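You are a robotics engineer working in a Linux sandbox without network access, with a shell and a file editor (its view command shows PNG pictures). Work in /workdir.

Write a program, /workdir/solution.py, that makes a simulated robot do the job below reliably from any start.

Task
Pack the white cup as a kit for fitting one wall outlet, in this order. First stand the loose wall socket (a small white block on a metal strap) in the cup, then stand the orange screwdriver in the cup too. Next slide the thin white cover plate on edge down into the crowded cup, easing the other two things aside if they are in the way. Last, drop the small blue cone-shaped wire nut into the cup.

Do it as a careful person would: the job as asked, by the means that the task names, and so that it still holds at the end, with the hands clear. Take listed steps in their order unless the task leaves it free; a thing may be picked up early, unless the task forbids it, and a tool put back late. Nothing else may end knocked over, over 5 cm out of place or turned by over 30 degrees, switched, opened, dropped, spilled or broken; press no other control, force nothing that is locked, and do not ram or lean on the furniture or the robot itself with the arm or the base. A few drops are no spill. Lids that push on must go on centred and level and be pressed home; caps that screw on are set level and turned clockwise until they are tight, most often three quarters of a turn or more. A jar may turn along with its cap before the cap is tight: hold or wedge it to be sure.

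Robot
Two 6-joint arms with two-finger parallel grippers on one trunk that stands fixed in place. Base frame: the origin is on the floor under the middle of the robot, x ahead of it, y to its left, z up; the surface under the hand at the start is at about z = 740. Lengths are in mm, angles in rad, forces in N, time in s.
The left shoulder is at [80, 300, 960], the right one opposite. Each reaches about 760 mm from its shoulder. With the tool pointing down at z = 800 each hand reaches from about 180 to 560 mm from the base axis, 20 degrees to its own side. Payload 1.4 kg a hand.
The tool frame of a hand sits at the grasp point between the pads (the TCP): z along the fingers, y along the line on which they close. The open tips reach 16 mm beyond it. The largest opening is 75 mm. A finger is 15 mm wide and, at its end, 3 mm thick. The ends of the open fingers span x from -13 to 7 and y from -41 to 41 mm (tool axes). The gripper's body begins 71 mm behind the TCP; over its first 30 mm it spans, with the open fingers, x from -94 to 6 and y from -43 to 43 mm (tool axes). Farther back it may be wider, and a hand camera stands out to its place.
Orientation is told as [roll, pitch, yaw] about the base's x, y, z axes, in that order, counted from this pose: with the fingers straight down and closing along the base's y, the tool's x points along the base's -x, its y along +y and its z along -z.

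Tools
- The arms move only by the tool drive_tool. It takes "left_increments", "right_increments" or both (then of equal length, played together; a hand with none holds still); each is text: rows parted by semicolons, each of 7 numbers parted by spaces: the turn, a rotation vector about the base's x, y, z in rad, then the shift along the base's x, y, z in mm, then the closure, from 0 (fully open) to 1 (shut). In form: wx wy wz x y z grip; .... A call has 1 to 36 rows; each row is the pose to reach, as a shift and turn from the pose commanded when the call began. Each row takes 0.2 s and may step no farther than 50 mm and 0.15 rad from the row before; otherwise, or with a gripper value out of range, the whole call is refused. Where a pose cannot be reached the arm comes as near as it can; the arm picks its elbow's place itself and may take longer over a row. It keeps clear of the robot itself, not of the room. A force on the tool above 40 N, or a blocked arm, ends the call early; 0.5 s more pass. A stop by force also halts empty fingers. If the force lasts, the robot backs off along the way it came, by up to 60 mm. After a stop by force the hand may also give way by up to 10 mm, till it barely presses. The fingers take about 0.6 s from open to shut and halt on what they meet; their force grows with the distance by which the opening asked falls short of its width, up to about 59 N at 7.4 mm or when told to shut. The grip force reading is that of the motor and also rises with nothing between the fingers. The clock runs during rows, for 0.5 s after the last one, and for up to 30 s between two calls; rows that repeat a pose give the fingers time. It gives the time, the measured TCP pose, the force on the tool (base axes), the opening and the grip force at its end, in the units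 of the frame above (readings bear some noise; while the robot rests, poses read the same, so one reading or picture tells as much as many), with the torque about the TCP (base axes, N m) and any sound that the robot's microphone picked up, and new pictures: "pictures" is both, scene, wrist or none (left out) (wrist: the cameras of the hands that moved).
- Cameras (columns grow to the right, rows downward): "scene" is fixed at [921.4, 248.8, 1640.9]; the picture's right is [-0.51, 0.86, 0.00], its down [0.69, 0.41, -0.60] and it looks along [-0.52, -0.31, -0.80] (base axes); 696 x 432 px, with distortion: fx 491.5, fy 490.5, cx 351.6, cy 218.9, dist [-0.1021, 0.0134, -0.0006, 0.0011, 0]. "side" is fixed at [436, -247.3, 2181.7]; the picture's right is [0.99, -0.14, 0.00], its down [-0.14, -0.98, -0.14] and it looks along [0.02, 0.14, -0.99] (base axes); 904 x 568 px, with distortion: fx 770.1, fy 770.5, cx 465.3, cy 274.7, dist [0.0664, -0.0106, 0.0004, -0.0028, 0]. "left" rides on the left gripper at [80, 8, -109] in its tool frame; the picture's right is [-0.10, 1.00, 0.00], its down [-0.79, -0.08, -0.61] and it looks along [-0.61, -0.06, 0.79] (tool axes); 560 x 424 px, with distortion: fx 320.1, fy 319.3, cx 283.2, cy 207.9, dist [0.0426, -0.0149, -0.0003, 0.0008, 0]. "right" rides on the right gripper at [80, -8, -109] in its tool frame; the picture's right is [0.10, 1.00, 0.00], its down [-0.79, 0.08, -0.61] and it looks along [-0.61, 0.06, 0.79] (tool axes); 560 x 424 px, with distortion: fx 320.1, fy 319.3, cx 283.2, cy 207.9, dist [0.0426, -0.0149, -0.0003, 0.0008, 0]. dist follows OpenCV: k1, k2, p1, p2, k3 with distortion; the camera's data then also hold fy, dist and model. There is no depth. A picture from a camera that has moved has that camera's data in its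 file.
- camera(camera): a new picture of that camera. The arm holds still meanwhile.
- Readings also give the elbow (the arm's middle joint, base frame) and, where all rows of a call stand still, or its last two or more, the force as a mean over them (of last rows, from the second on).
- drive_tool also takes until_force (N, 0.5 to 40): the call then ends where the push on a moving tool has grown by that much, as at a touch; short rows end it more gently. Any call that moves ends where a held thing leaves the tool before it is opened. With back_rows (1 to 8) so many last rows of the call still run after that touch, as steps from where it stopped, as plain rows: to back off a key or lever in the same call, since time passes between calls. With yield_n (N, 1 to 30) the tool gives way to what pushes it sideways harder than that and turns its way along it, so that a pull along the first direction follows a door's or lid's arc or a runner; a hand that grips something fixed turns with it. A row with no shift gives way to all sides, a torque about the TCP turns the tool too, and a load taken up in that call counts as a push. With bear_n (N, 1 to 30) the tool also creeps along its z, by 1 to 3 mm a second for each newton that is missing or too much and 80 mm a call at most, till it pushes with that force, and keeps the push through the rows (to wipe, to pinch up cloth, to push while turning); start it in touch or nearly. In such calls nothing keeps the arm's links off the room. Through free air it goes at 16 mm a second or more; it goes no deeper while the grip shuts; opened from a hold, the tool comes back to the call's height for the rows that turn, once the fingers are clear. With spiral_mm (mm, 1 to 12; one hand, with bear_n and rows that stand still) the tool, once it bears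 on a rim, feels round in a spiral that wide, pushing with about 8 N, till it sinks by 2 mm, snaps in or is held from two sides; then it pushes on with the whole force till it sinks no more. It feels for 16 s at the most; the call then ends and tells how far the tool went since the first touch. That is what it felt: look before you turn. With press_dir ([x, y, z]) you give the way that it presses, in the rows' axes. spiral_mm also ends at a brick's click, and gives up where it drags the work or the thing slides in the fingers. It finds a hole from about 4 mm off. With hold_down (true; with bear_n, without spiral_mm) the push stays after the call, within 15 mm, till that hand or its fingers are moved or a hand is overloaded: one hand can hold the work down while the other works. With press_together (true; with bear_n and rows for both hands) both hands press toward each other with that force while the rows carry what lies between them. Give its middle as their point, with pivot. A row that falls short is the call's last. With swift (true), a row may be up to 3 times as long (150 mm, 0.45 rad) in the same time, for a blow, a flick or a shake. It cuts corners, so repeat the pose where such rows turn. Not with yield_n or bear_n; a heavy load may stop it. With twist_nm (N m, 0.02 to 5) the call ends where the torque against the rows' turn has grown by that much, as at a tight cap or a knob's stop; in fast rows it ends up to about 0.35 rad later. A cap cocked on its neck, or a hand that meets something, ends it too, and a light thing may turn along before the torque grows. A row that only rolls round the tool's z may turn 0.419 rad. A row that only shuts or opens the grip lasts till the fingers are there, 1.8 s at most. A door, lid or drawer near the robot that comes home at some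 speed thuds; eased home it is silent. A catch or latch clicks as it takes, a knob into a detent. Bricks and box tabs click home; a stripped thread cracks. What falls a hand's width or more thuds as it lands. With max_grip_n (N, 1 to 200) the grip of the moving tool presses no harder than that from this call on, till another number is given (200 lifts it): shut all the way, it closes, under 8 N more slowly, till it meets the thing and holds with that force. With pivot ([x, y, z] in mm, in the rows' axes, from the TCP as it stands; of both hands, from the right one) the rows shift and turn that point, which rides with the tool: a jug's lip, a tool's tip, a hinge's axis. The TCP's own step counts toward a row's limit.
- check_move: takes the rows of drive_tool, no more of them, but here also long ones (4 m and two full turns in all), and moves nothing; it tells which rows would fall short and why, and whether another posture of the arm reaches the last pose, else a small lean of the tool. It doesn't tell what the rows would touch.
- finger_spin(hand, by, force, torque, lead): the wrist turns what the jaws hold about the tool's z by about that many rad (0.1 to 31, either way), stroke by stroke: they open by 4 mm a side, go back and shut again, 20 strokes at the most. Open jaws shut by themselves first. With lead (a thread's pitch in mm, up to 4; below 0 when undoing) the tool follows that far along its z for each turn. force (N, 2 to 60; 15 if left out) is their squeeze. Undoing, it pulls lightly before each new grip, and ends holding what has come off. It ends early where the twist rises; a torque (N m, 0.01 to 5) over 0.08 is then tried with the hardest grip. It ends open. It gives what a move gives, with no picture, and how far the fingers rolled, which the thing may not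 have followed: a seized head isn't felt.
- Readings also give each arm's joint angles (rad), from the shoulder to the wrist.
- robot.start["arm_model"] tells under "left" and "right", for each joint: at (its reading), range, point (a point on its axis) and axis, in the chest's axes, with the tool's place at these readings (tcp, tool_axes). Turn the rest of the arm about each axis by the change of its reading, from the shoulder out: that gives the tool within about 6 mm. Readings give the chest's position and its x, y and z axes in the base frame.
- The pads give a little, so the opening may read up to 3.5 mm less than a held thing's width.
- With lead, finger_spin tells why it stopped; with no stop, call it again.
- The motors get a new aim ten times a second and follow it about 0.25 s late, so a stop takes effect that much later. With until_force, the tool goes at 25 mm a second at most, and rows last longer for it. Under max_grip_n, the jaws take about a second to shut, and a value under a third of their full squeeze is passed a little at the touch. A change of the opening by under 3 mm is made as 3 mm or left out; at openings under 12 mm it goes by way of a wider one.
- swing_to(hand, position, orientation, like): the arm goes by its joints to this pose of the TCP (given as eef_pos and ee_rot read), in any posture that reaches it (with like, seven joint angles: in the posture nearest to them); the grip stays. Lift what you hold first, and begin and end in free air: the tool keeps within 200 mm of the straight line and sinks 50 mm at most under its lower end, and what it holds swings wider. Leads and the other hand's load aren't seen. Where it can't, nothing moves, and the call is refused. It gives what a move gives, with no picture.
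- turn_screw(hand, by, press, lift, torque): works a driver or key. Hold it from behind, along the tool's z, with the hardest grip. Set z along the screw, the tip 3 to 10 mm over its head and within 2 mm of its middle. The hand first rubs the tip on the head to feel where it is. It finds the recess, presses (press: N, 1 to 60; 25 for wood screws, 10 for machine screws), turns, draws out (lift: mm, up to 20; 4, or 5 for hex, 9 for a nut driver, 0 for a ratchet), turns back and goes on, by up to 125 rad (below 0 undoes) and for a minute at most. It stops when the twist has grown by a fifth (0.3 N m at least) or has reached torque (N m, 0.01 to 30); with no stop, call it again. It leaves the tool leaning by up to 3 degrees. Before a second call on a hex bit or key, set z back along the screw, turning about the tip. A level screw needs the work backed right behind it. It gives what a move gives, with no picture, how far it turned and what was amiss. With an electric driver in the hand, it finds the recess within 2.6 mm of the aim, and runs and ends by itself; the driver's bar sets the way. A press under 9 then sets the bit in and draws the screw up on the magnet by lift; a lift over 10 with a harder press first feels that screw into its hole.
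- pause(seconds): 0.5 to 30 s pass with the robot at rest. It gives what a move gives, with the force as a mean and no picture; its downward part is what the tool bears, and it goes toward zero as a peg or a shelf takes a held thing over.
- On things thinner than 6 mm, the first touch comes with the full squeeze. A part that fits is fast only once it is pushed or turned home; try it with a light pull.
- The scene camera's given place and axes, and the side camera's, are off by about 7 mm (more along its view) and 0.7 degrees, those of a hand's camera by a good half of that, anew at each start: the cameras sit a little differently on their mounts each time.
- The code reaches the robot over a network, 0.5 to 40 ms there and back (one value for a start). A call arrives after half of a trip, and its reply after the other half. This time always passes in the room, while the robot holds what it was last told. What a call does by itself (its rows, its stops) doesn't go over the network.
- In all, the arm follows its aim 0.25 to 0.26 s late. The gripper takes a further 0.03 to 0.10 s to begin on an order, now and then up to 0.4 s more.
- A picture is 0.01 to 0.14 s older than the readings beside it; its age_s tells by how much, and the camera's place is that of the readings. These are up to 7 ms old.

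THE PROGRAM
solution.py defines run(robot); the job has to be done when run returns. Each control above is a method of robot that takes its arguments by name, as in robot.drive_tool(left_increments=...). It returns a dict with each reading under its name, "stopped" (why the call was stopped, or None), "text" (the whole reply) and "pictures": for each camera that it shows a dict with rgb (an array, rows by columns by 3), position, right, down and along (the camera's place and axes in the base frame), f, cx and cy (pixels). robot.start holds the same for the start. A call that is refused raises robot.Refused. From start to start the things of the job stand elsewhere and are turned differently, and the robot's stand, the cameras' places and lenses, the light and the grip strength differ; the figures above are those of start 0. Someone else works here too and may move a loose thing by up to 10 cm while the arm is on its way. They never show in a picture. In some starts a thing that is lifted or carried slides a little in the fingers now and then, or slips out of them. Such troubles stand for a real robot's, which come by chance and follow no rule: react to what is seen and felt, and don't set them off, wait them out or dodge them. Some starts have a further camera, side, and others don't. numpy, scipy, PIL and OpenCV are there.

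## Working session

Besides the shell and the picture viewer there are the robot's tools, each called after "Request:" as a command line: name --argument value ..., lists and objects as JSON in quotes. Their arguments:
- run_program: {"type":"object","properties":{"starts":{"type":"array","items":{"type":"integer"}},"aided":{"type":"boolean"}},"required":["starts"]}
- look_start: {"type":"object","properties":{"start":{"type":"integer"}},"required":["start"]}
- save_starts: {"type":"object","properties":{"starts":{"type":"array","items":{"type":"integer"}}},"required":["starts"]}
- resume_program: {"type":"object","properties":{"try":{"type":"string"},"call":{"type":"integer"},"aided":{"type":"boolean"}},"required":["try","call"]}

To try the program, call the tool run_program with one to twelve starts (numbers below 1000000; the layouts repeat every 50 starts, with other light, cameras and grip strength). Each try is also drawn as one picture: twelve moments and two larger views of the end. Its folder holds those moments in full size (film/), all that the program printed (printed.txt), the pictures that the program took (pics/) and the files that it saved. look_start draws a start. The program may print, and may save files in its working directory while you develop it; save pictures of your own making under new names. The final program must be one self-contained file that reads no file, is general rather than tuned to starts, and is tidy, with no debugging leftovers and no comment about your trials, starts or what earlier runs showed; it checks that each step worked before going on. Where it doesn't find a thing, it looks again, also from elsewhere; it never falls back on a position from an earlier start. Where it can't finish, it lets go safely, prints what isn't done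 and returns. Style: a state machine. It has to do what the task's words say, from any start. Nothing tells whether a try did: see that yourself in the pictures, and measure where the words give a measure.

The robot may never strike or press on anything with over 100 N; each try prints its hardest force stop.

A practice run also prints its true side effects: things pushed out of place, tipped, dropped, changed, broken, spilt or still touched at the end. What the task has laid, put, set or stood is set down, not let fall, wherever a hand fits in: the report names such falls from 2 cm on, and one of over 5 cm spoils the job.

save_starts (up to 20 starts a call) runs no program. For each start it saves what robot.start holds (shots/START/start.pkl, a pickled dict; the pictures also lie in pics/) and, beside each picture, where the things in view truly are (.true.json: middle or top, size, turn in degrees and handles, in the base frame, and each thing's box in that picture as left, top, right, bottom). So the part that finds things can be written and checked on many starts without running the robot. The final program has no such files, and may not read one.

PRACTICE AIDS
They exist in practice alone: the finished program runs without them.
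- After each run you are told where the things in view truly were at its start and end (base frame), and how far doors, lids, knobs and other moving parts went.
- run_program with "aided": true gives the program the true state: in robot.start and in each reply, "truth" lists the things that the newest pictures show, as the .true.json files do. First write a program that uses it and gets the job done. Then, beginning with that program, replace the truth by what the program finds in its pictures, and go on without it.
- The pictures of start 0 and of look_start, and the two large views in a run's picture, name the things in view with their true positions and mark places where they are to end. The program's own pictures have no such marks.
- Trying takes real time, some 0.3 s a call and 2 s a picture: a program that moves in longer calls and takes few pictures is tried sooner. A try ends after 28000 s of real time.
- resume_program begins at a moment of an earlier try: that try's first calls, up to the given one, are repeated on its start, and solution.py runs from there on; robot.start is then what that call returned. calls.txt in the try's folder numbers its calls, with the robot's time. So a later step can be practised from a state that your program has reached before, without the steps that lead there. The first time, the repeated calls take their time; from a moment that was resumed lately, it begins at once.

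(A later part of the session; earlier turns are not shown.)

```bash
cd /workdir; cat dev/src/03_vision.py dev/src/04_bench.py
```

```text
# -------------------------------------------------------------------------------------- vision

BENCH = np.array([[200.0, -520.0], [800.0, 700.0]])
CELL = 2.0
FAINT_SLOPE = 0.012
FAINT_NEAR = 0.04       # seen from close by, mere shading is as steep as this
SIZE_DOUBT = 0.006


def sample(image, pixels):
    pixels = np.atleast_2d(pixels).astype(np.float32)
    flat = pixels.reshape(-1, pixels.shape[-2], 2)
    values = cv2.remap(image, flat[..., 0], flat[..., 1], cv2.INTER_LINEAR)
    return values.reshape(pixels.shape[:-1] + image.shape[2:])


def slopes(plane):
    return np.dstack([cv2.Sobel(plane, cv2.CV_32F, 1, 0), cv2.Sobel(plane, cv2.CV_32F, 0, 1)]) / 8


def directions(slope, faint=FAINT_SLOPE):
    return slope / (np.hypot(slope[..., :1], slope[..., 1:]) + np.float32(faint))


def camera_pose(picture):
    u, _, v = np.linalg.svd(np.array([picture['right'], picture['down'], picture['along']]).T)
    return Pose(picture['position'], u @ v)


class Camera:
    """A camera's lens and pose, and the part of its picture that nothing known hides."""

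    def __init__(self, picture, pose):
        self.pose = pose
        self.focal = np.array([picture['f'], picture.get('fy', picture['f'])])
        self.middle = np.array([picture['cx'], picture['cy']])
        self.lens = np.array(picture.get('dist', np.zeros(5)), float)
        self.clear = np.zeros(picture['rgb'].shape[:2], np.float32)
        self.clear[3:-3, 3:-3] = 1

    def project(self, points):
        local = (points - self.pose.p) @ self.pose.R
        depth = np.maximum(local[..., 2], 1.0)
        x, y = np.clip(local[..., 0] / depth, -1.3, 1.3), np.clip(local[..., 1] / depth, -1.3, 1.3)
        k1, k2, p1, p2 = self.lens[:4]
        rr = x * x + y * y
        scale = 1 + k1 * rr + k2 * rr * rr
        return np.stack([x * scale + 2 * p1 * x * y + p2 * (rr + 2 * x * x),
                         y * scale + 2 * p2 * x * y + p1 * (rr + 2 * y * y)],
                        -1) * self.focal + self.middle

    def ray(self, pixel):
        flat = cv2.undistortPoints(((np.array(pixel, float) - self.middle) / self.focal)
                                   .reshape(1, 1, 2), np.eye(3), self.lens).ravel()
        return self.pose.R @ [*flat, 1]

    def on_level(self, pixel, height):
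        ray = self.ray(pixel)
        return self.pose.p + ray * (height - self.pose.p[2]) / min(ray[2], -1e-3)

    def shows(self, points):
        return sample(self.clear, self.project(np.atleast_2d(points))) > 0.9

    def cover(self, points, border=1):
        """The part of the picture that these points' hull takes up."""
        mask, hull = np.zeros_like(self.clear), cv2.convexHull(self.project(points).astype(np.int32))
        return cv2.polylines(cv2.fillConvexPoly(mask, hull, 1), [hull], True, 1, border)

    def blind(self, points):
        """Leave out the part of the picture that lies behind these points' hull."""
        self.clear *= 1 - self.cover(points, 7)


class View(Camera):
    """A picture, as planes of lightness and colour with their slopes."""

    def __init__(self, picture, pose, faint=FAINT_SLOPE):
        super().__init__(picture, pose)
        self.faint = faint
        logs = np.log(cv2.GaussianBlur(picture['rgb'].astype(np.float32), (0, 0), 0.9) + 12)
        red, green, blue = logs.transpose(2, 0, 1)
        self.planes = np.dstack([logs.mean(2), red - blue, green - (red + blue) / 2])
        self.planes -= np.median(self.planes, axis=(0, 1))
        self.slopes = np.dstack([slopes(self.planes[..., LIGHT]),
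                                 slopes(cv2.GaussianBlur(self.planes[..., WARMTH], (0, 0), 0.8))])
        self.fields = {}

    def edges(self, outline):
        """Where an outline falls in the picture, and the normals to its left."""
        pixels = self.project(outline[:, :3])
        along = self.project(outline[:, :3] + outline[:, 3:6]) - pixels
        along /= np.linalg.norm(along, axis=1, keepdims=True) + 1e-9
        return pixels, np.c_[along[:, 1], -along[:, 0]]

    def agreement(self, outline, pixels, normals, field=None):
        """The picture's slope across an outline, with the sign that the outline expects."""
        slope = sample(self.slopes if field is None else field, pixels)
        slope = np.where(outline[:, 7:8] == LIGHT, slope[..., :2], slope[..., 2:])
        across = slope[..., 0] * normals[:, 0] + slope[..., 1] * normals[:, 1]
        along = slope[..., 0] * normals[:, 1] - slope[..., 1] * normals[:, 0]
        sign = outline[:, 6]
        return sign * across + (1 - np.abs(sign)) * (np.abs(across) - np.abs(along))

    def field(self, blur):
        """The slopes, each scaled to nearly unit length unless it is faint."""
        if blur not in self.fields:
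            slope = cv2.GaussianBlur(self.slopes, (0, 0), blur) if blur else self.slopes
            faint = self.faint / (1 + blur)
            both = np.dstack([directions(slope[..., :2], faint),
                              directions(slope[..., 2:], 2 * faint)])
            self.fields[blur] = both * self.clear[..., None]
        return self.fields[blur]


class Sighting:
    """A fitted pose, the covariance of its twist, and how well the picture bears it out."""

    def __init__(self, pose, covariance, score, share):
        self.pose, self.covariance, self.score, self.share = pose, covariance, score, share


def outline_at(view, outline, pose):
    return placed(outline(pose.inverse() @ view.pose.p), pose)


def best_match(view, outline, poses, shifts, blur=1.3, play=math.inf):
    """Of some poses, each tried with all these shifts, the one that fits best.

    Shifts longer than the play count as less likely.
    """
    scores = []
    for pose in poses:
        rows = outline_at(view, outline, pose)
        pixels = view.project(rows[:, :3] + shifts[:, None])
        agreement = view.agreement(rows, pixels, view.edges(rows)[1], view.field(blur))
        scores.append(agreement @ (0.7 + 0.3 * np.abs(rows[:, 6])) - ((shifts / play) ** 2).sum(1))
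    which, where = np.unravel_index(np.argmax(scores), np.shape(scores))
    return poses[which] + shifts[where]


def slide(view, outline, poses, across, along):
    """Of some poses, shifted across and along the line of sight, the one that fits best."""
    sight = poses[0].p - view.pose.p
    steps = max(2, min(10, round(across * view.focal[0] / norm(sight) / 2)))
    axes = [view.pose.R[:, 0] * across, view.pose.R[:, 1] * across, sight / norm(sight) * along]
    grid = np.linspace(-1, 1, 2 * steps + 1)
    return best_match(view, outline, poses, lattice(grid, grid, np.linspace(-1, 1, 7)) @ axes)


def swivel(view, outline, pose, reach):
    """Turn a pose about the camera, by up to so many pixels, to where it fits best."""
    rows = outline_at(view, outline, pose)
    pixels, normals = view.edges(rows)
    shifts = np.array(list(itertools.product(range(-reach, reach + 1, 2), repeat=2)))
    scores = view.agreement(rows, pixels + shifts[:, None], normals, view.field(2)).sum(1)
    a, b = (view.ray(view.project(pose.p) + shift) for shift in (0, shifts[scores.argmax()]))
    return pose.turned_about(view.pose.p, turn(np.cross(a, b) / norm(a) / norm(b)))


def fit(view, outline, guess, spread, reaches=(5, 4, 3, 2.5, 2, 2)):
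    """Draw a pose onto the picture's edges; spread is how far (mm, degrees) it may be off."""
    pose, prior = guess, np.diag((np.array(spread) * [1, 1, 1, DEG, DEG, DEG]) ** -2.0)
    for reach in reaches:
        rows = outline_at(view, outline, pose)
        pixels, normals = view.edges(rows)
        offsets = np.arange(-reach, reach + 0.1, 0.25)
        line = pixels + offsets[:, None, None] * normals
        sideways = normals[:, ::-1] * [1.5, -1.5]
        strength = sum(view.agreement(rows, line + k * sideways, normals) for k in (-1, 0, 1)) / 3
        peaks = np.zeros_like(strength)
        peaks[1:-1] = strength[1:-1] * ((strength[1:-1] >= strength[2:])
                                        & (strength[1:-1] >= strength[:-2]))
        best = (peaks * np.exp(-0.5 * (offsets / reach) ** 2)[:, None]).argmax(0)
        trust = np.clip(peaks[best, np.arange(len(rows))] / 0.02, 0, 1) * view.shows(rows[:, :3])
        trust *= (0.7 + 0.3 * np.abs(rows[:, 6])) * np.where(rows[:, 7] == LIGHT, 1, 0.7)
        pull = np.stack([((view.project(rows[:, :3] + axis * 0.1) - pixels) * normals).sum(1) * 10
                         for axis in np.eye(3)], 1)
        design = np.c_[pull, np.cross(rows[:, :3] - pose.p, pull)]
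        step = np.zeros(6)
        for soft in (reach, reach / 2, 0.7, 0.7):
            weights = trust ** 2 / (1 + ((offsets[best] - design @ step) / soft) ** 2) / 0.7 ** 2
            information = design.T * weights @ design + prior
            step = np.linalg.solve(information, design.T @ (weights * offsets[best])
                                   - prior @ guess.twist_to(pose))
        pose = pose.twisted(step)
    rows = outline_at(view, outline, pose)
    shown = view.shows(rows[:, :3])
    score = view.agreement(rows, *view.edges(rows), view.field(0)).sum() / max(shown.sum(), 20)
    covariance = np.linalg.inv(information)
    covariance[:3, :3] += np.outer(pose.p - view.pose.p, pose.p - view.pose.p) * SIZE_DOUBT ** 2
    return Sighting(pose, covariance, score, shown.mean())


def bench_grid(window, height):
    xs, ys = (np.arange(window[0][k], window[1][k], CELL) for k in (0, 1))
    return np.dstack([*np.meshgrid(xs, ys), np.full((len(ys), len(xs)), height)])


def pattern_guesses(view, shape, window, count):
    """Resting poses at which a level pattern best matches the picture, seen from above."""
    height = shape.height + shape.pattern[:, 2].mean()
    margin = shape.half[0] + 10
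    grid = bench_grid(window + [[-margin], [margin]], height)
    pixels = view.project(grid)
    clear = cv2.erode(sample(view.clear, pixels), np.ones((3, 3)))
    fineness = view.focal[0] * CELL / max(view.pose.p[2] - height, 60.0)
    light = cv2.GaussianBlur(view.planes[..., LIGHT], (0, 0), max(0.3, fineness / 2))
    field = directions(slopes(cv2.GaussianBlur(sample(light, pixels), (0, 0), 0.7)),
                       0.5 if shape.pattern is DARK_BAR else FAINT_SLOPE)
    field = cv2.GaussianBlur(field * clear[..., None], (0, 0), 0.9)
    half = int(margin / CELL)
    best, best_yaw = np.full(clear.shape, -1.0), np.zeros(clear.shape)
    for yaw in np.arange(0, min(shape.repeat, math.pi), 7.5 * DEG):
        rows = placed(shape.pattern, Pose(R=about_z(yaw)))
        kernel = np.zeros((2 * half + 1, 2 * half + 1, 2), np.float32)
        cells = np.round(rows[:, :2] / CELL).astype(int) + half
        np.add.at(kernel, (cells[:, 1], cells[:, 0]), np.c_[-rows[:, 4], rows[:, 3]] * rows[:, 6:7])
        score = sum(cv2.filter2D(field[..., k], -1, kernel[..., k]) for k in (0, 1)) / len(rows)
        best_yaw[score > best] = yaw
        best = np.maximum(best, score)
    best[~inside(grid, window)] = -1
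    guesses = []
    for _ in range(count):
        row, column = np.unravel_index(best.argmax(), best.shape)
        guesses.append(Pose([*grid[row, column, :2], shape.height], about_z(best_yaw[row, column])))
        best[max(0, row - 5):row + 6, max(0, column - 5):column + 6] = -1
    return guesses + [guess @ HALF_TURN for guess in guesses if shape.repeat > math.pi]


def inside(points, window):
    return ((points[..., :2] >= window[0]) & (points[..., :2] <= window[1])).all(-1)


COLOURS = {
    'orange': lambda warmth, green: (warmth > 0.5) & (green > -0.2) & (green < 0.04),
    'blue': lambda warmth, green: (warmth < -0.27) & (green < 0.04),
    'red': lambda warmth, green: (warmth > 0.45) & (green < -0.24),
    'green': lambda warmth, green: green > 0.3,
}


def blobs(view, colour, height, window=BENCH):
    """Patches of a colour, each as its place at this height, its area in mm2 and its pixels."""
    mask = COLOURS[colour](view.planes[..., WARMTH], view.planes[..., GREEN]) & (view.clear > 0)
    mask = cv2.morphologyEx(mask.astype(np.uint8), cv2.MORPH_CLOSE, np.ones((3, 3)))
    count, labels, stats, middles = cv2.connectedComponentsWithStats(mask)
    found = []
    for k in range(1, count):
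        place = view.on_level(middles[k], height)
        if stats[k, 4] >= 6 and inside(place, window):
            scale = (place - view.pose.p) @ view.pose.R[:, 2] / view.focal[0]
            found.append((place, stats[k, 4] * scale ** 2, np.argwhere(labels == k)[:, ::-1]))
    return found


def driver_guesses(view, shape, window):
    """Poses that put the screwdriver's neck on an orange patch and its grip on a dark bar."""
    bar = np.array([[[x, y, 0] for x in range(-68, -20, 6)] for y in (0, 26, -26)], float)
    ranked = []
    for neck, area, _ in blobs(view, 'orange', shape.height + 2, window):
        if 60 < area < 1300:
            poses = [Pose([*neck[:2], shape.height], about_z(yaw))
                     for yaw in np.arange(0, 360, 3) * DEG]
            pixels = view.project(np.array([pose @ bar for pose in poses]))
            light, clear = sample(view.planes, pixels)[..., LIGHT], sample(view.clear, pixels)
            contrast = (light[:, 1:] - light[:, :1]) * clear[:, 1:] * clear[:, :1]
            darkness = np.tanh(2 * contrast).mean((1, 2))
            darkness = sum(np.roll(darkness, k) for k in range(-2, 3))
            for _ in range(2):
                k = darkness.argmax()
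                ranked.append((darkness[k], poses[k] @ Pose([8, 0, 0])))
                darkness[np.arange(k - 10, k + 11) % len(poses)] = -9
    return [pose for dark, pose in sorted(ranked, key=lambda item: -item[0])[:5] if dark > 0.5]


def nut_sightings(view, shape, window):
    sightings = []
    for place, area, pixels in blobs(view, 'blue', shape.height, window):
        scale = (place - view.pose.p) @ view.pose.R[:, 2] / view.focal[0]
        extent = 4 * math.sqrt(np.linalg.eigvalsh(np.cov(pixels.T))[1]) * scale
        if 70 < area < 650 and extent < 45:
            score = 0.9 - 0.4 * abs(math.log(area / 280))
            covariance = np.diag([scale + 1] * 3 + [1] * 3) ** 2
            covariance[:3, :3] += np.outer(place - view.pose.p, place - view.pose.p)
            sightings.append(Sighting(Pose(place), covariance, score, 1.0))
    return sightings


def home_in(view, shape, guess, across):
    """Fit a resting thing to the picture from a rough guess."""
    along = min(25, max(across, 0.08 * norm(guess.p - view.pose.p)))
    yaws = (0,) if shape.repeat < DEG else (-8, -4, 0, 4, 8)
    guess = slide(view, shape.outline, [Pose(guess.p, about_z(a * DEG) @ guess.R) for a in yaws],
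                  across, along)
    guess = slide(view, shape.outline, [guess], 4, along / 3)
    level = fit(view, shape.outline, guess, (10, 10, 5, 1.5, 1.5, 6), (5, 4, 3))
    return fit(view, shape.outline, level.pose, (15, 15, 15, 5, 5, 5), (3, 2, 2))


def find(view, name, window=BENCH, expected=None):
    """Sightings of a thing at rest on the table within a window, the best first."""
    shape = SHAPES[name]
    if name == 'nut':
        sightings = nut_sightings(view, shape, window)
    else:
        guesses = (driver_guesses(view, shape, window) if shape.pattern is None
                   else pattern_guesses(view, shape, window, 4))
        sightings = [home_in(view, shape, guess, 8) for guess in guesses]
        if expected:
            sightings += [home_in(view, shape, expected, 18),
                          home_in(view, shape, swivel(view, shape.outline, expected, 56), 6)]
    return sorted((s for s in sightings if s.share > 0.45), key=lambda s: -s.score)


def aloft(name):
    """A thing's outline for when it may be seen against any background."""
    def outline(eye):
        rows = plate_silhouette(eye) if name == 'plate' else SHAPES[name].outline(eye)
        rows[rows[:, 7] == LIGHT, 6] *= 0.3
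        return rows
    return outline


def find_in_fingers(view, name, guess, aside):
    """Fit a thing that the fingers are coming to, in the tool's axes."""
    poses = [guess.turned_about(guess @ [(guess.inverse().p)[0], 0, 0],
                                about_y(tip * DEG) @ about_z(swing * DEG))
             for tip in range(-28, 29, 4) for swing in (0, -4, 4)]
    steps = np.arange(-16, 17, 2)
    shifts = lattice(steps, steps[abs(steps) <= aside], steps)
    return fit(view, aloft(name), best_match(view, aloft(name), poses, shifts, 2, 10),
               (4, 2, 4, 2, 6, 2))


def find_held(view, name, tool, held):
    """Fit a thing in a hand that is seen from the side: where it was gripped, unless it has slid."""
    sightings = []
    for swing, slip in ((6, 8), (39, 22)):
        poses = [tool @ held.turned_about(np.zeros(3), about_y(tip * DEG))
                 for tip in range(-swing, swing + 1, 3)]
        steps = np.arange(-slip, slip + 1, 2)
        guess = best_match(view, aloft(name), poses, lattice(steps, (0,), steps), play=12)
        sightings.append(fit(view, aloft(name), guess, (4, 1.5, 4, 1, 2.5, 1.5), (3, 2, 2)))
    gripped, slid = sightings
    return slid if slid.score > gripped.score + 0.06 else gripped


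def find_in_cup(view, name):
    """Fit a thing that stands in the cup, in the cup's axes."""
    near = bearing(view.pose.p)
    view.clear *= 1 - view.cover(np.vstack([arc(UP * z, 49, near - 1.6, near + 1.6, 12, 0)[:, :3]
                                            for z in (0, RIM - FLOOR)])) * (1 - view.cover(MOUTH))
    steps = (-4, -2, 0, 2, 4)
    guess = best_match(view, aloft(name), stances(name), lattice(steps, steps, (0,)))
    return fit(view, aloft(name), guess, (3, 3, 2, 3, 3, 3), (3, 2, 2))


def fit_silhouette(view, pixels, corners, start, yaws):
    """The pose on the table at which a convex body best covers a patch of pixels."""
    patch = np.zeros(view.clear.shape, np.uint8)
    cv2.fillConvexPoly(patch, cv2.convexHull(pixels.astype(np.int32)), 1)
    patch, clear = patch[::2, ::2], view.clear[::2, ::2] > 0

    def pose(state):
        return Pose([state[0], state[1], TABLE], about_z(state[2]))

    def misfit(state):
        cover = np.zeros(patch.shape, np.uint8)
        hull = cv2.convexHull((view.project(pose(state) @ corners) * 4).astype(np.int32))
        cv2.fillConvexPoly(cover, hull, 1, shift=3)
        return ((cover != patch) & clear).sum() / patch.sum()

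    def descend(state):
        for step in (16, 16, 8, 8, 8, 4, 4, 4, 2, 2, 1):
            moves = np.vstack([np.zeros(3), np.eye(3), -np.eye(3)]) * [step, step, step * DEG]
            state = min(state + moves, key=misfit)
        return state

    best = min((descend(np.r_[start[:2], yaw]) for yaw in yaws), key=misfit)
    return pose(best), misfit(best)


def find_clutter(view, name):
    """Where a thing stands that the hands must keep off, if the picture shows it well."""
    kind = CLUTTER[name]
    patches = [blob for blob in blobs(view, kind.colour, TABLE + kind.corners[:, 2].mean(),
                                      BENCH - [[0, 0], [120, 0]]) if blob[1] > 1200]
    if patches:
        place, _, pixels = max(patches, key=lambda blob: blob[1])
        pose, misfit = fit_silhouette(view, pixels, kind.corners, place, kind.yaws)
        if misfit < 0.6 and view.shows(pose @ kind.corners).mean() > 0.55:
            return Sighting(pose, None, 1 - misfit, 1.0)
    return None


# ------------------------------------------------------------------------- what is known so far

# An arm's errors: six joint offsets, a shift of the whole arm, and how much it droops.
ERROR_MEAN = np.r_[np.zeros(6), 2.0, 0.0, 3.5, 0.06]
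ERROR_SPREAD = np.r_[np.array([0.6, 0.7, 0.6, 2.6, 1.8, 2.3]) * DEG, 3.0, 3.0, 3.0, 0.05]
LOOK_NOISE = np.diag([0.9, 0.9, 0.9, 0.3 * DEG, 0.3 * DEG, 0.3 * DEG]) ** 2
HOME_LEVERS = {side: jacobian(*forward(side, inverse(side, Pose([395, 300 * s, 885],
                                                                FINGERS_DOWN))[0]))[:3]
               for side, s in SIDES.items()}


class Bench:
    """A Kalman filter over both arms' errors and the places (x, y, yaw) of the resting things."""

    def __init__(self):
        self.slots = {side: np.arange(10) + 10 * k for k, side in enumerate(SIDES)}
        self.slots.update({name: np.arange(3) + 20 + 3 * k for k, name in enumerate(SHAPES)})
        self.state = np.r_[ERROR_MEAN, ERROR_MEAN, np.zeros(3 * len(SHAPES))]
        self.covariance = np.diag(np.r_[ERROR_SPREAD, ERROR_SPREAD, np.ones(3 * len(SHAPES))] ** 2)
        self.known = set()
        self.clutter = {}

    def errors(self, side, joints):
        """What the joints' readings lack, and the shift of the whole arm."""
        error = self.state[self.slots[side]]
        return (error[:6] + error[9] * droop(*forward(side, joints)),
                error[6:9] - HOME_LEVERS[side] @ error[:6])

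    def true_pose(self, side, read):
        joints = inverse(side, read)[0]
        offsets, shift = self.errors(side, joints)
        return forward(side, joints + offsets)[0] + shift

    def joints_for(self, side, pose):
        """The joint readings that put the tool truly at a pose, and their margin of reach."""
        offsets, shift = self.errors(side, inverse(side, pose)[0])
        joints, margin = inverse(side, pose - shift)
        joints = joints - offsets
        return joints, min(margin + 0.03, (joints - JOINT_RANGE[:, 0]).min(),
                           (JOINT_RANGE[:, 1] - joints).min()) if margin > 0 else margin

    def pose(self, name):
        x, y, yaw = self.state[self.slots[name]]
        return Pose([x, y, SHAPES[name].height], about_z(yaw))

    def put(self, name, pose, spread=20.0):
        """Take it that a thing lies about here, whatever was known of it."""
        slot = self.slots[name]
        self.state[slot] = *pose.p[:2], bearing(pose.R[:, 0])
        self.covariance[slot, :] = self.covariance[:, slot] = 0
        self.covariance[slot, slot] = np.array([spread, spread, spread / 50]) ** 2
        self.known.add(name)

    def loosen(self, name, spread):
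        """Allow that a thing may have been nudged."""
        slot = self.slots[name][:2]
        self.covariance[slot, slot] += spread ** 2

    def observe(self, name, sighting, side, read):
        """Take in a hand camera's sighting. Tells whether it suits a thing at rest on the table."""
        before = self.state.copy(), self.covariance.copy(), set(self.known)
        if name in self.known and self.update(name, sighting, side, read, 30):
            return True
        self.put(name, sighting.pose, 40.0)
        if self.update(name, sighting, side, read, 45):
            return True
        self.state, self.covariance, self.known = before
        return False

    def update(self, name, sighting, side, read, gate):
        slot, seen = self.slots[name], sighting.pose
        yaw = self.state[slot[2]]
        if SHAPES[name].repeat:
            period = SHAPES[name].repeat
            self.state[slot[2]] += period * round((bearing(seen.R[:, 0]) - yaw) / period)
        tool, points, axes = forward(side, inverse(side, read)[0])
        levers = jacobian(tool, points, axes)
        effect = np.c_[levers, np.eye(6, 3), levers @ droop(tool, points, axes)]
        effect[:3, :6] -= HOME_LEVERS[side]
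        carry = carry_twist(tool.p, seen.p)
        design = np.zeros((6, len(self.state)))
        design[:, self.slots[side]] = -carry @ effect
        design[[0, 1, 5], slot] = 1
        surprise = self.pose(name).twist_to(seen)
        noise = 2 * sighting.covariance + carry @ LOOK_NOISE @ carry.T
        expected = design @ self.covariance @ design.T + noise
        misfit = surprise @ np.linalg.solve(expected, surprise)
        if misfit > gate:
            return False
        expected += noise * max(0.0, misfit / 10 - 1)
        gain = self.covariance @ design.T @ np.linalg.inv(expected)
        self.state += gain @ surprise
        self.covariance -= gain @ design @ self.covariance
        self.covariance = (self.covariance + self.covariance.T) / 2
        return True
```

```bash
cd /workdir; cat dev/src/05_hand.py dev/src/06_plan.py
```

```text
# --------------------------------------------------------------------------------------- hands

FULL_OPENING = 75.0
FRICTION = np.array([0.14, 0.64, 0.28, 0.18, 0.13, 0.15]) * DEG    # how far a joint trails its aim
AIM_RANGE = (JOINT_RANGE[:, 0] + [0.01, 0.01, FOREARM_BEND + 0.06, 0.01, 0.01, 0.01],
             JOINT_RANGE[:, 1] - 0.01)
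MAX_SAG = np.array([0.4, 0.8, 0.8, 2.2, 0.6, 0.8]) * DEG


class Load:
    """A thing in a hand, with its pose in the tool's axes and its width between the fingers."""

    def __init__(self, name, pose, width=0.0):
        self.name, self.pose, self.width = name, pose, width

    def corners(self):
        length, width, top = SHAPES[self.name].half
        if self.name == 'screwdriver':
            slices = [(-102, 14, 14), (-50, 17, 17), (5, 13, 13), (55, 3, 3), (102, 3, 3)]
        else:
            slices = [(x * length, width, top / 2) for x in (-1, 0, 1)]
        return self.pose @ [[x, a * y, b * z] for x, y, z in slices for a in (-1, 1) for b in (-1, 1)]


class Hand:
    """One arm. Its methods take and give true poses, by way of the errors found so far."""

    def __init__(self, robot, side, bench):
        self.robot, self.side, self.bench = robot, side, bench
        self.take_readings(robot.start)
        self.aim = self.read            # the pose last commanded, as the readings would give it
        self.astray = False             # whether that is only a guess, after a call was cut short
        self.way = np.zeros(6)          # which way each joint last turned
        self.sag = np.zeros(6)          # how far each joint gives under the load
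        self.closure = 0.0
        self.load = None
        self.trail = []                 # where its straight moves began, since it last travelled
        self.picture = robot.start['pictures'][side]
        self.given_mount = self.read.inverse() @ camera_pose(self.picture)
        self.mount, self.mount_errors = self.given_mount, []
        self.refine_mount(self.picture)

    def take_readings(self, reply):
        roll, pitch, yaw = reply[self.side + '_ee_rot']
        self.read = Pose(reply[self.side + '_eef_pos'],
                         about_z(yaw) @ about_y(pitch) @ about_x(roll) @ FINGERS_DOWN)
        self.opening = reply[self.side + '_opening']

    @property
    def pose(self):
        return self.bench.true_pose(self.side, self.read)

    @property
    def joints(self):
        return inverse(self.side, self.read)[0]

    def margin(self, pose):
        return self.bench.joints_for(self.side, pose)[1]

    # --- seeing

    def refine_mount(self, picture):
        """Find how the camera truly sits from where it sees the open fingers."""
        view, fingers = View(picture, self.mount), finger_outline(self.opening)
        guess = Pose()
        if len(self.mount_errors) < 3:
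            guess = slide(view, lambda eye: fingers, [guess], 11, 10)
        seen = fit(view, lambda eye: fingers, guess, (6, 6, 6, 0.2, 0.2, 0.2))
        if seen.score > 0.65:
            self.mount_errors.append(self.given_mount.twist_to(seen.pose.inverse() @ self.mount))
            self.mount = self.given_mount.twisted(np.median(self.mount_errors, axis=0))

    def shade(self, camera, tool, load=True):
        """Leave out of a picture what the gripper and its load hide."""
        for hull in gripper_hulls(self.opening):
            camera.blind(tool @ hull)
        if load and self.load:
            camera.blind(tool @ self.load.corners())
        return camera

    def shoot(self):
        self.picture = self.robot.camera(camera=self.side)['pictures'][self.side]
        self.read = camera_pose(self.picture) @ self.given_mount.inverse()
        if self.opening > 50 and not self.load and len(self.mount_errors) < 7:
            self.refine_mount(self.picture)

    def view(self):
        """The last picture, placed in the room."""
        return self.shade(View(self.picture, self.pose @ self.mount), self.pose)

    def own_view(self):
        """The last picture, placed in the tool's axes."""
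        return self.shade(View(self.picture, self.mount, FAINT_NEAR), Pose(), load=False)

    # --- moving

    def drive(self, aims, **options):
        """Command these aims, in as many rows as they need."""
        rows = [self.aim]
        for aim in aims:
            rows += line(rows[-1], aim, 45.0, 0.14)
        for first in range(1, len(rows), 36):
            twists = [self.aim.twist_to(row) for row in rows[first:first + 36]]
            text = '; '.join(' '.join('%.4f' % v for v in (*t[3:], *t[:3], self.closure))
                             for t in twists)
            reply = self.robot.drive_tool(**{self.side + '_increments': text}, **options)
            self.take_readings(reply)
            fell_short = 'out of reach' in reply['text']
            self.aim = self.aim.twisted(twists[-1])
            if fell_short or reply['stopped']:
                self.aim, self.astray = self.read, True
            if self.load and (self.opening < self.load.width / 2
                              or 'left the tool' in (reply['stopped'] or '')):
                load, self.load = self.load, None
                self.bench.put(load.name, self.pose @ load.pose, 60.0)
                raise Trouble(f'the {load.name} slipped out of the {self.side} hand')
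            if reply['stopped']:
                raise Trouble(f'the {self.side} arm was stopped: {reply["stopped"]}')
            if fell_short:
                raise Unreachable(f'the {self.side} arm fell short of a pose')

    def swing(self, pose):
        """Go by the joints to a pose in free air, whatever was commanded before."""
        joints = self.bench.joints_for(self.side, pose)[0]
        aim = forward(self.side, joints)[0]
        axes = aim.R @ FINGERS_DOWN
        angles = [math.atan2(axes[2, 1], axes[2, 2]), -math.asin(axes[2, 0]), bearing(axes[:, 0])]
        reply = self.robot.swing_to(hand=self.side, position=aim.p.tolist(), orientation=angles,
                                    like=np.insert(joints, 2, 0).tolist())
        self.take_readings(reply)
        self.aim, self.astray = (self.read, True) if reply['stopped'] else (aim, False)

    def follow(self, poses):
        """Pass through poses, a row each, aiming past each by the joints' friction."""
        at, aims = self.joints, []
        for pose in poses:
            goal = self.bench.joints_for(self.side, pose)[0]
            turning = np.abs(goal - at) > 0.06 * DEG
            self.way = np.where(turning, np.sign(goal - at), self.way)
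            at = np.where(turning, goal, at)
            aim = np.clip(goal + self.sag + self.way * FRICTION, *AIM_RANGE)
            aims.append(forward(self.side, aim)[0])
        self.drive(aims)

    def move(self, *poses, step=15.0):
        """Go through poses in straight lines."""
        path = [self.pose]
        self.trail.append(self.pose)
        for pose in poses:
            path += line(path[-1], pose, step, step / 200)
        self.follow(path[1:])

    def settle(self, pose, tolerance=1.0, step=15.0):
        """Go to a pose in free air, and lead the aim until the soft joints have come to it."""
        self.move(pose, step=step)
        for _ in range(4):
            miss = self.pose.twist_to(pose)
            if max(norm(miss[:3]), 80 * norm(miss[3:])) <= tolerance:
                return
            error = self.bench.joints_for(self.side, pose)[0] - self.joints
            self.sag += error * np.where(error * self.way > 0, 0.9, 0.4)
            self.sag = np.clip(self.sag, -MAX_SAG, MAX_SAG)
            self.follow([pose])

    def relax(self):
        """Stop pressing on whatever the hand has met."""
        self.way = np.zeros(6)
        self.drive([forward(self.side, self.joints + self.sag)[0]])

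    def grip(self, force):
        self.closure = 1.0
        self.drive([self.aim] * 6, max_grip_n=force)

    def loosen_grip(self):
        """Take the squeeze off, so that the load is let go without a jolt."""
        self.drive([self.aim] * 2, max_grip_n=2)

    def open(self, opening=FULL_OPENING):
        self.load, self.closure = None, 1 - opening / FULL_OPENING
        self.drive([self.aim] * 4)
        self.sag = np.zeros(6)


# ------------------------------------------------------------------------------------ planning

MIN_MARGIN = 0.04       # least distance of a joint from its limit
LOW_CLUTTER = 34.0      # how high unseen things on the table are taken to stand
LIFT = UP * 60


GRIPPER_BODY = np.vstack([lattice((-94, -69, -44, -19, 6), (-43, -15, 15, 43), (-71, -101)),
                          lattice((-76, -44, -12), (-30, 30), (-130, -165)),
                          lattice((-140, -108), (-30, 0, 30), (-135, -195)),
                          lattice((67, 93), (-21, 21), (-105, -135)),
                          lattice((10, 38), (0,), (-118,))])
FINGER = np.array([[7, 0, 16], [-4, 0, 16], [7, 3, 14], [-4, 3, 14], [7.5, 4, 0], [-13, 3, 2],
                   [8, 6, -14], [-28, 5, -15], [8, 14, -35], [-46, 8, -35], [8, 23, -56],
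                   [-30, 23, -56], [-60, 23, -56], [-90, 23, -56], [-90, 0, -56], [-66, 0, -45]])


def finger_points(opening):
    return np.vstack([FINGER * [1, s, 1] + [0, s * opening / 2, 0] for s in (1, -1)])


class Block:
    """An upright obstacle whose footprint is a rectangle with a border."""

    def __init__(self, pose, length, width, border, top, sureness=1):
        self.pose, self.half, self.border, self.top = pose, np.array([length, width]), border, top
        self.sureness = sureness    # a gap to something whose place is well known counts for more

    def gap(self, points):
        local = np.abs((points - self.pose.p) @ self.pose.R[:, :2]) - self.half
        level = np.linalg.norm(np.maximum(local, 0), axis=-1) + np.minimum(local.max(-1), 0)
        return np.maximum(level - self.border, points[..., 2] - self.top).min() * self.sureness


CHEST = Block(Pose([0, 0, 0]), 168, 420, 0, 935, sureness=3)


def thing_block(name, pose):
    length, width, top = SHAPES[name].half
    if length == width:
        return Block(pose, 0, 0, length, TABLE + top)
    return Block(pose, length, width, 0, TABLE + top)


def gap(blocks, points):
    return min(block.gap(points) for block in blocks)


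def hand_gap(blocks, pose, opening, load=None):
    """How far a gripper and its load are from the obstacles and, near enough, from the table."""
    points = np.vstack([GRIPPER_BODY, finger_points(opening)] + ([load.corners()] if load else []))
    points = pose @ points
    return min(gap(blocks, points), points[:, 2].min() - TABLE - LOW_CLUTTER)


def joint_path(side, stops):
    """Poses along even sweeps of the joints from each stop to the next."""
    joints = [inverse(side, stop)[0] for stop in stops]
    path = []
    for a, b in zip(joints, joints[1:]):
        count = max(2, math.ceil(max(np.abs(b - a) / [0.05, 0.06, 0.08, 0.11, 0.11, 0.12])))
        path += [forward(side, a + (b - a) * k / count)[0] for k in (*range(1, count + 1), count)]
    return path


def perch(side, point):
    """A high, half-folded pose that faces a point."""
    yaw = outward(side, point)
    return Pose(shoulder(side) + heading(yaw) * 400 + UP * 135, tool_axes(yaw, 40 * DEG))


def route(hand, goal, blocks):
    """The plainest path to a goal that keeps clear of the obstacles, or else the clearest."""
    start, side = hand.pose, hand.side

    def clearance(pose):
        return hand_gap(blocks, pose, hand.opening, hand.load)

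    def raised(pose):
        back = -heading(outward(side, pose.p))
        return [[]] + [[pose + shift] for shift in (UP * 60, UP * 40 + back * 70, UP * 130,
                                                    UP * 130 + back * 90)
                       if hand.margin(pose + shift) > 0]

    ways = [first + last for first in raised(start) for last in raised(goal)]
    ways.sort(key=len)
    ways += [way[:1] + [perch(side, start.p), perch(side, goal.p)] + way[1:] for way in ways]
    wanted = min(25.0, clearance(start) - 3, clearance(goal) - 3)
    best = None
    for way in ways:
        path = joint_path(side, [start] + way + [goal])
        least = min(clearance(pose) for pose in path)
        if least >= wanted:
            return path
        if best is None or least > best[0]:
            best = least, path
    return best[1]


def viewpoints(hand, points, blocks, distance, slopes, azimuths=None):
    """Tool poses from which a hand's camera sees these points, the best first."""
    camera = hand.shade(Camera(hand.picture, hand.mount), Pose())
    target, side, now = points.mean(0), hand.side, hand.joints
    if azimuths is None:
        azimuths = outward(side, target) + np.array([0, -25, 25, -50, 50]) * DEG
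    ranked = []
    for (rank, azimuth), slope, pitch, yaw, scale in itertools.product(
            enumerate(azimuths), slopes, range(-40, 70, 10), (-28, 0, 28), (1.0, 1.15, 1.35)):
        if not 35 <= slope + pitch <= 95:
            continue
        eye = target + distance * scale * (UP * math.sin(slope * DEG)
                                           - heading(azimuth) * math.cos(slope * DEG))
        axes = tool_axes(azimuth + yaw * DEG, pitch * DEG)
        pose = Pose(eye - axes @ hand.mount.p, axes)
        local = pose.inverse() @ points
        share = camera.shows(local).mean()
        if share > 0.5:
            joints, margin = inverse(side, pose)
            if margin > 0.06:
                off_middle = norm(camera.project(local.mean(0)) - camera.middle + [0, 70]) / 300
                ranked.append((3 * share - scale - 0.3 * off_middle - 0.25 * norm(joints - now)
                               - 0.06 * rank, pose))
    for _, pose in sorted(ranked, key=lambda item: -item[0]):
        if hand.margin(pose) > MIN_MARGIN and hand_gap(blocks, pose, hand.opening, hand.load) > 25:
            yield pose


def resting_pose(side):
    """Folded up over the table's edge, where the arm hides nothing from the fixed cameras."""
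    yaw = 15 * DEG * SIDES[side]
    return Pose(shoulder(side) + heading(yaw) * 250 + UP * 85, tool_axes(yaw, 25 * DEG))


class Grip:
    """How a thing is taken from the table."""

    def __init__(self, name, places, slants, tips, opening, width, force, slack=4.5,
                 either_way=False):
        self.name, self.opening, self.force = name, opening, force
        self.widths = width - slack, width + slack      # what the shut fingers may read
        self.bulk = np.vstack([GRIPPER_BODY, finger_points(opening), finger_points(width)])
        self.grasps = []    # the tool's poses in the thing's axes, the best first
        for along, slant in itertools.product(places, np.array(slants) * DEG):
            depth = 16 * math.sin(slant) + max(13 * math.cos(slant), -7 * math.cos(slant))
            place = [along - 16 * math.cos(slant), 0, TABLE + tips + depth - SHAPES[name].height]
            axes = about_y(slant - math.pi / 2) @ np.diag([1.0, -1.0, -1.0])
            self.grasps.append(Pose(place, axes))
            if either_way:
                self.grasps.append(Pose(place, HALF_TURN.R @ axes))

    def holds(self, hand):
        return self.widths[0] < hand.opening < self.widths[1]

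    def narrowed(self, worth):
        """This grip with just the grasps that are worth 1 or more, or else with the best one."""
        grip = copy.copy(self)
        grip.grasps = [g for g in self.grasps if worth(g) >= 1] or [max(self.grasps, key=worth)]
        return grip


# Places are the fingertips' along the thing's x, tips their height; slants are from x to the fingers.
PACKING_GRIPS = {
    'socket': Grip('socket', [-45.5], [62, 65, 58, 68, 71], tips=6, opening=45, width=17.5, force=30),
    'screwdriver': Grip('screwdriver', [-59], [76, 72, 80, 84],
                        tips=2.5, opening=56, width=32, force=45),
    'plate': Grip('plate', [-48], [66, 70, 62, 74], tips=0, opening=75, width=69.5, force=30),
    'nut': Grip('nut', [0], [125, 115, 105, 95, 85, 75],
                tips=4, opening=40, width=17, force=20, slack=11),
}
SHIFTING_GRIPS = {
    'socket': Grip('socket', [0], [90, 100, 80, 110, 70, 120, 130],
                   tips=3, opening=60, width=33, force=35),
    'screwdriver': Grip('screwdriver', [-7], [90, 100, 80, 110, 120],
                        tips=2.5, opening=48, width=25, force=45, either_way=True),
    'plate': Grip('plate', [0, 42, -42], [90, 100, 80, 110, 120],
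                  tips=0, opening=75, width=69.5, force=30),
}


def straddle(tool, side, out, up):
    """A grasp rolled about one fingertip so that the other is raised, then shifted out and up."""
    across = side * tool.R[:, 1]
    tip = tool @ [0, side * FULL_OPENING / 2, 16]
    return tool.turned_about(tip, turn(np.cross(UP, across) * 9 * DEG)) + (across * out + UP * up)


def ways_round(name, pose):
    """The poses in which a resting thing looks the same."""
    if name == 'nut':
        return [Pose(pose.p, about_z(yaw * DEG)) for yaw in range(0, 360, 15)]
    return [pose] if name == 'screwdriver' else [pose, pose @ HALF_TURN]


def ease(side, tool, grip, blocks):
    """How easily a hand gets down to a grasp: 1 with room to spare, 0 at the limit."""
    reach = inverse(side, tool)[1] / 0.14
    if reach <= 0:
        return reach
    clearance = gap(blocks, tool @ grip.bulk) / 22
    return min(1.0, reach, clearance, inverse(side, tool + LIFT)[1] / 0.14)


class Pick:
    """A hand, a grip, and the tool's pose in the axes of the thing turned one way round."""

    def __init__(self, side, grip, thing, grasp, worth):
        self.side, self.grip, self.thing, self.grasp, self.worth = side, grip, thing, grasp, worth


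def picks(sides, grip, pose, blocks):
    """The ways to pick a thing up, the best first."""
    found = []
    for side, thing, (rank, grasp) in itertools.product(sides, ways_round(grip.name, pose),
                                                        enumerate(grip.grasps)):
        tool = thing @ grasp
        worth = ease(side, tool, grip, blocks)
        if worth > 0:
            worth -= 0.15 * rank / len(grip.grasps) + 0.02 * abs(inverse(side, tool)[0][5])
            found.append(Pick(side, grip, thing, grasp, worth))
    return sorted(found, key=lambda pick: -pick.worth)


def footprint(name, pose):
    length, width, _ = SHAPES[name].half
    return pose @ lattice(np.linspace(-length, length, 7), (-width, 0, width), (0,)) * [1, 1, 0]


def room(name, spot, blocks, near_edge):
    """How well a spot on the table takes a thing: 1 with room to spare, 0 at the limit."""
    points = footprint(name, spot)
    return min(gap(blocks, points) / 35, (points[:, 0].min() - near_edge + 6) / 8)


def plan_shift(final, pose, blocks, near_edge):
    """A pick, and a free spot to put the thing down on from which the final grip can take it."""
    name, grasp, best = final.name, final.grasps[0], (0.0, None, None)
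    holds = picks(SIDES, SHIFTING_GRIPS[name], pose, blocks)
    places = lattice(near_edge + np.arange(45, 180, 25), np.arange(-20, 460, 30), (pose.p[2],))
    for place in sorted(places, key=lambda place: norm(place - pose.p)):
        for yaw in np.arange(75, 286, 15) * DEG:
            spot = Pose(place, about_z(outward('left', place) + yaw))
            worth = min(ease('left', spot @ grasp, final, blocks),
                        room(name, spot, blocks, near_edge)) - norm(place - pose.p) / 2000
            for hold, end in itertools.product(holds[:10] if worth > best[0] else (),
                                               ways_round(name, spot)):
                both = min(worth, hold.worth,
                           ease(hold.side, end @ hold.grasp, hold.grip, blocks))
                if both > best[0]:
                    best = both, hold, end
    return best


def plan_put_down(hand, blocks, near_edge):
    """The nearest free spot on which a hand can put its load down."""
    load, height = hand.load, SHAPES[hand.load.name].height
    places = lattice(near_edge + np.arange(45, 180, 25), np.arange(-300, 460, 30), (height,))
    for place in sorted(places, key=lambda place: norm(place - hand.pose.p)):
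        for yaw, flip in itertools.product(np.arange(0, 360, 20) * DEG, (0, math.pi)):
            spot = Pose(place, about_z(yaw) @ about_x(flip))
            tool = spot @ load.pose.inverse()
            if (tool.R[2, 2] < 0 and room(load.name, spot, blocks, near_edge) > 0.7
                    and ease(hand.side, tool, SHIFTING_GRIPS['plate'], blocks) > 0.5):
                return spot
    return None


def meeting(load, grasp):
    """A pose between the arms where the left hand can take a load over from the right hand."""
    def reach(thing):
        return min(inverse('right', thing @ load.pose.inverse())[1],
                   *(inverse('left', thing @ grasp @ Pose([0, 0, -back]))[1] for back in (0, 70)))

    return max((Pose([x, 0, 1010], about_z(yaw * DEG) @ about_y(tip * DEG) @ about_x(math.pi / 2))
                for x in (380, 400, 420) for tip in range(0, 181, 15) for yaw in (-15, 0, 15)),
               key=reach)
```

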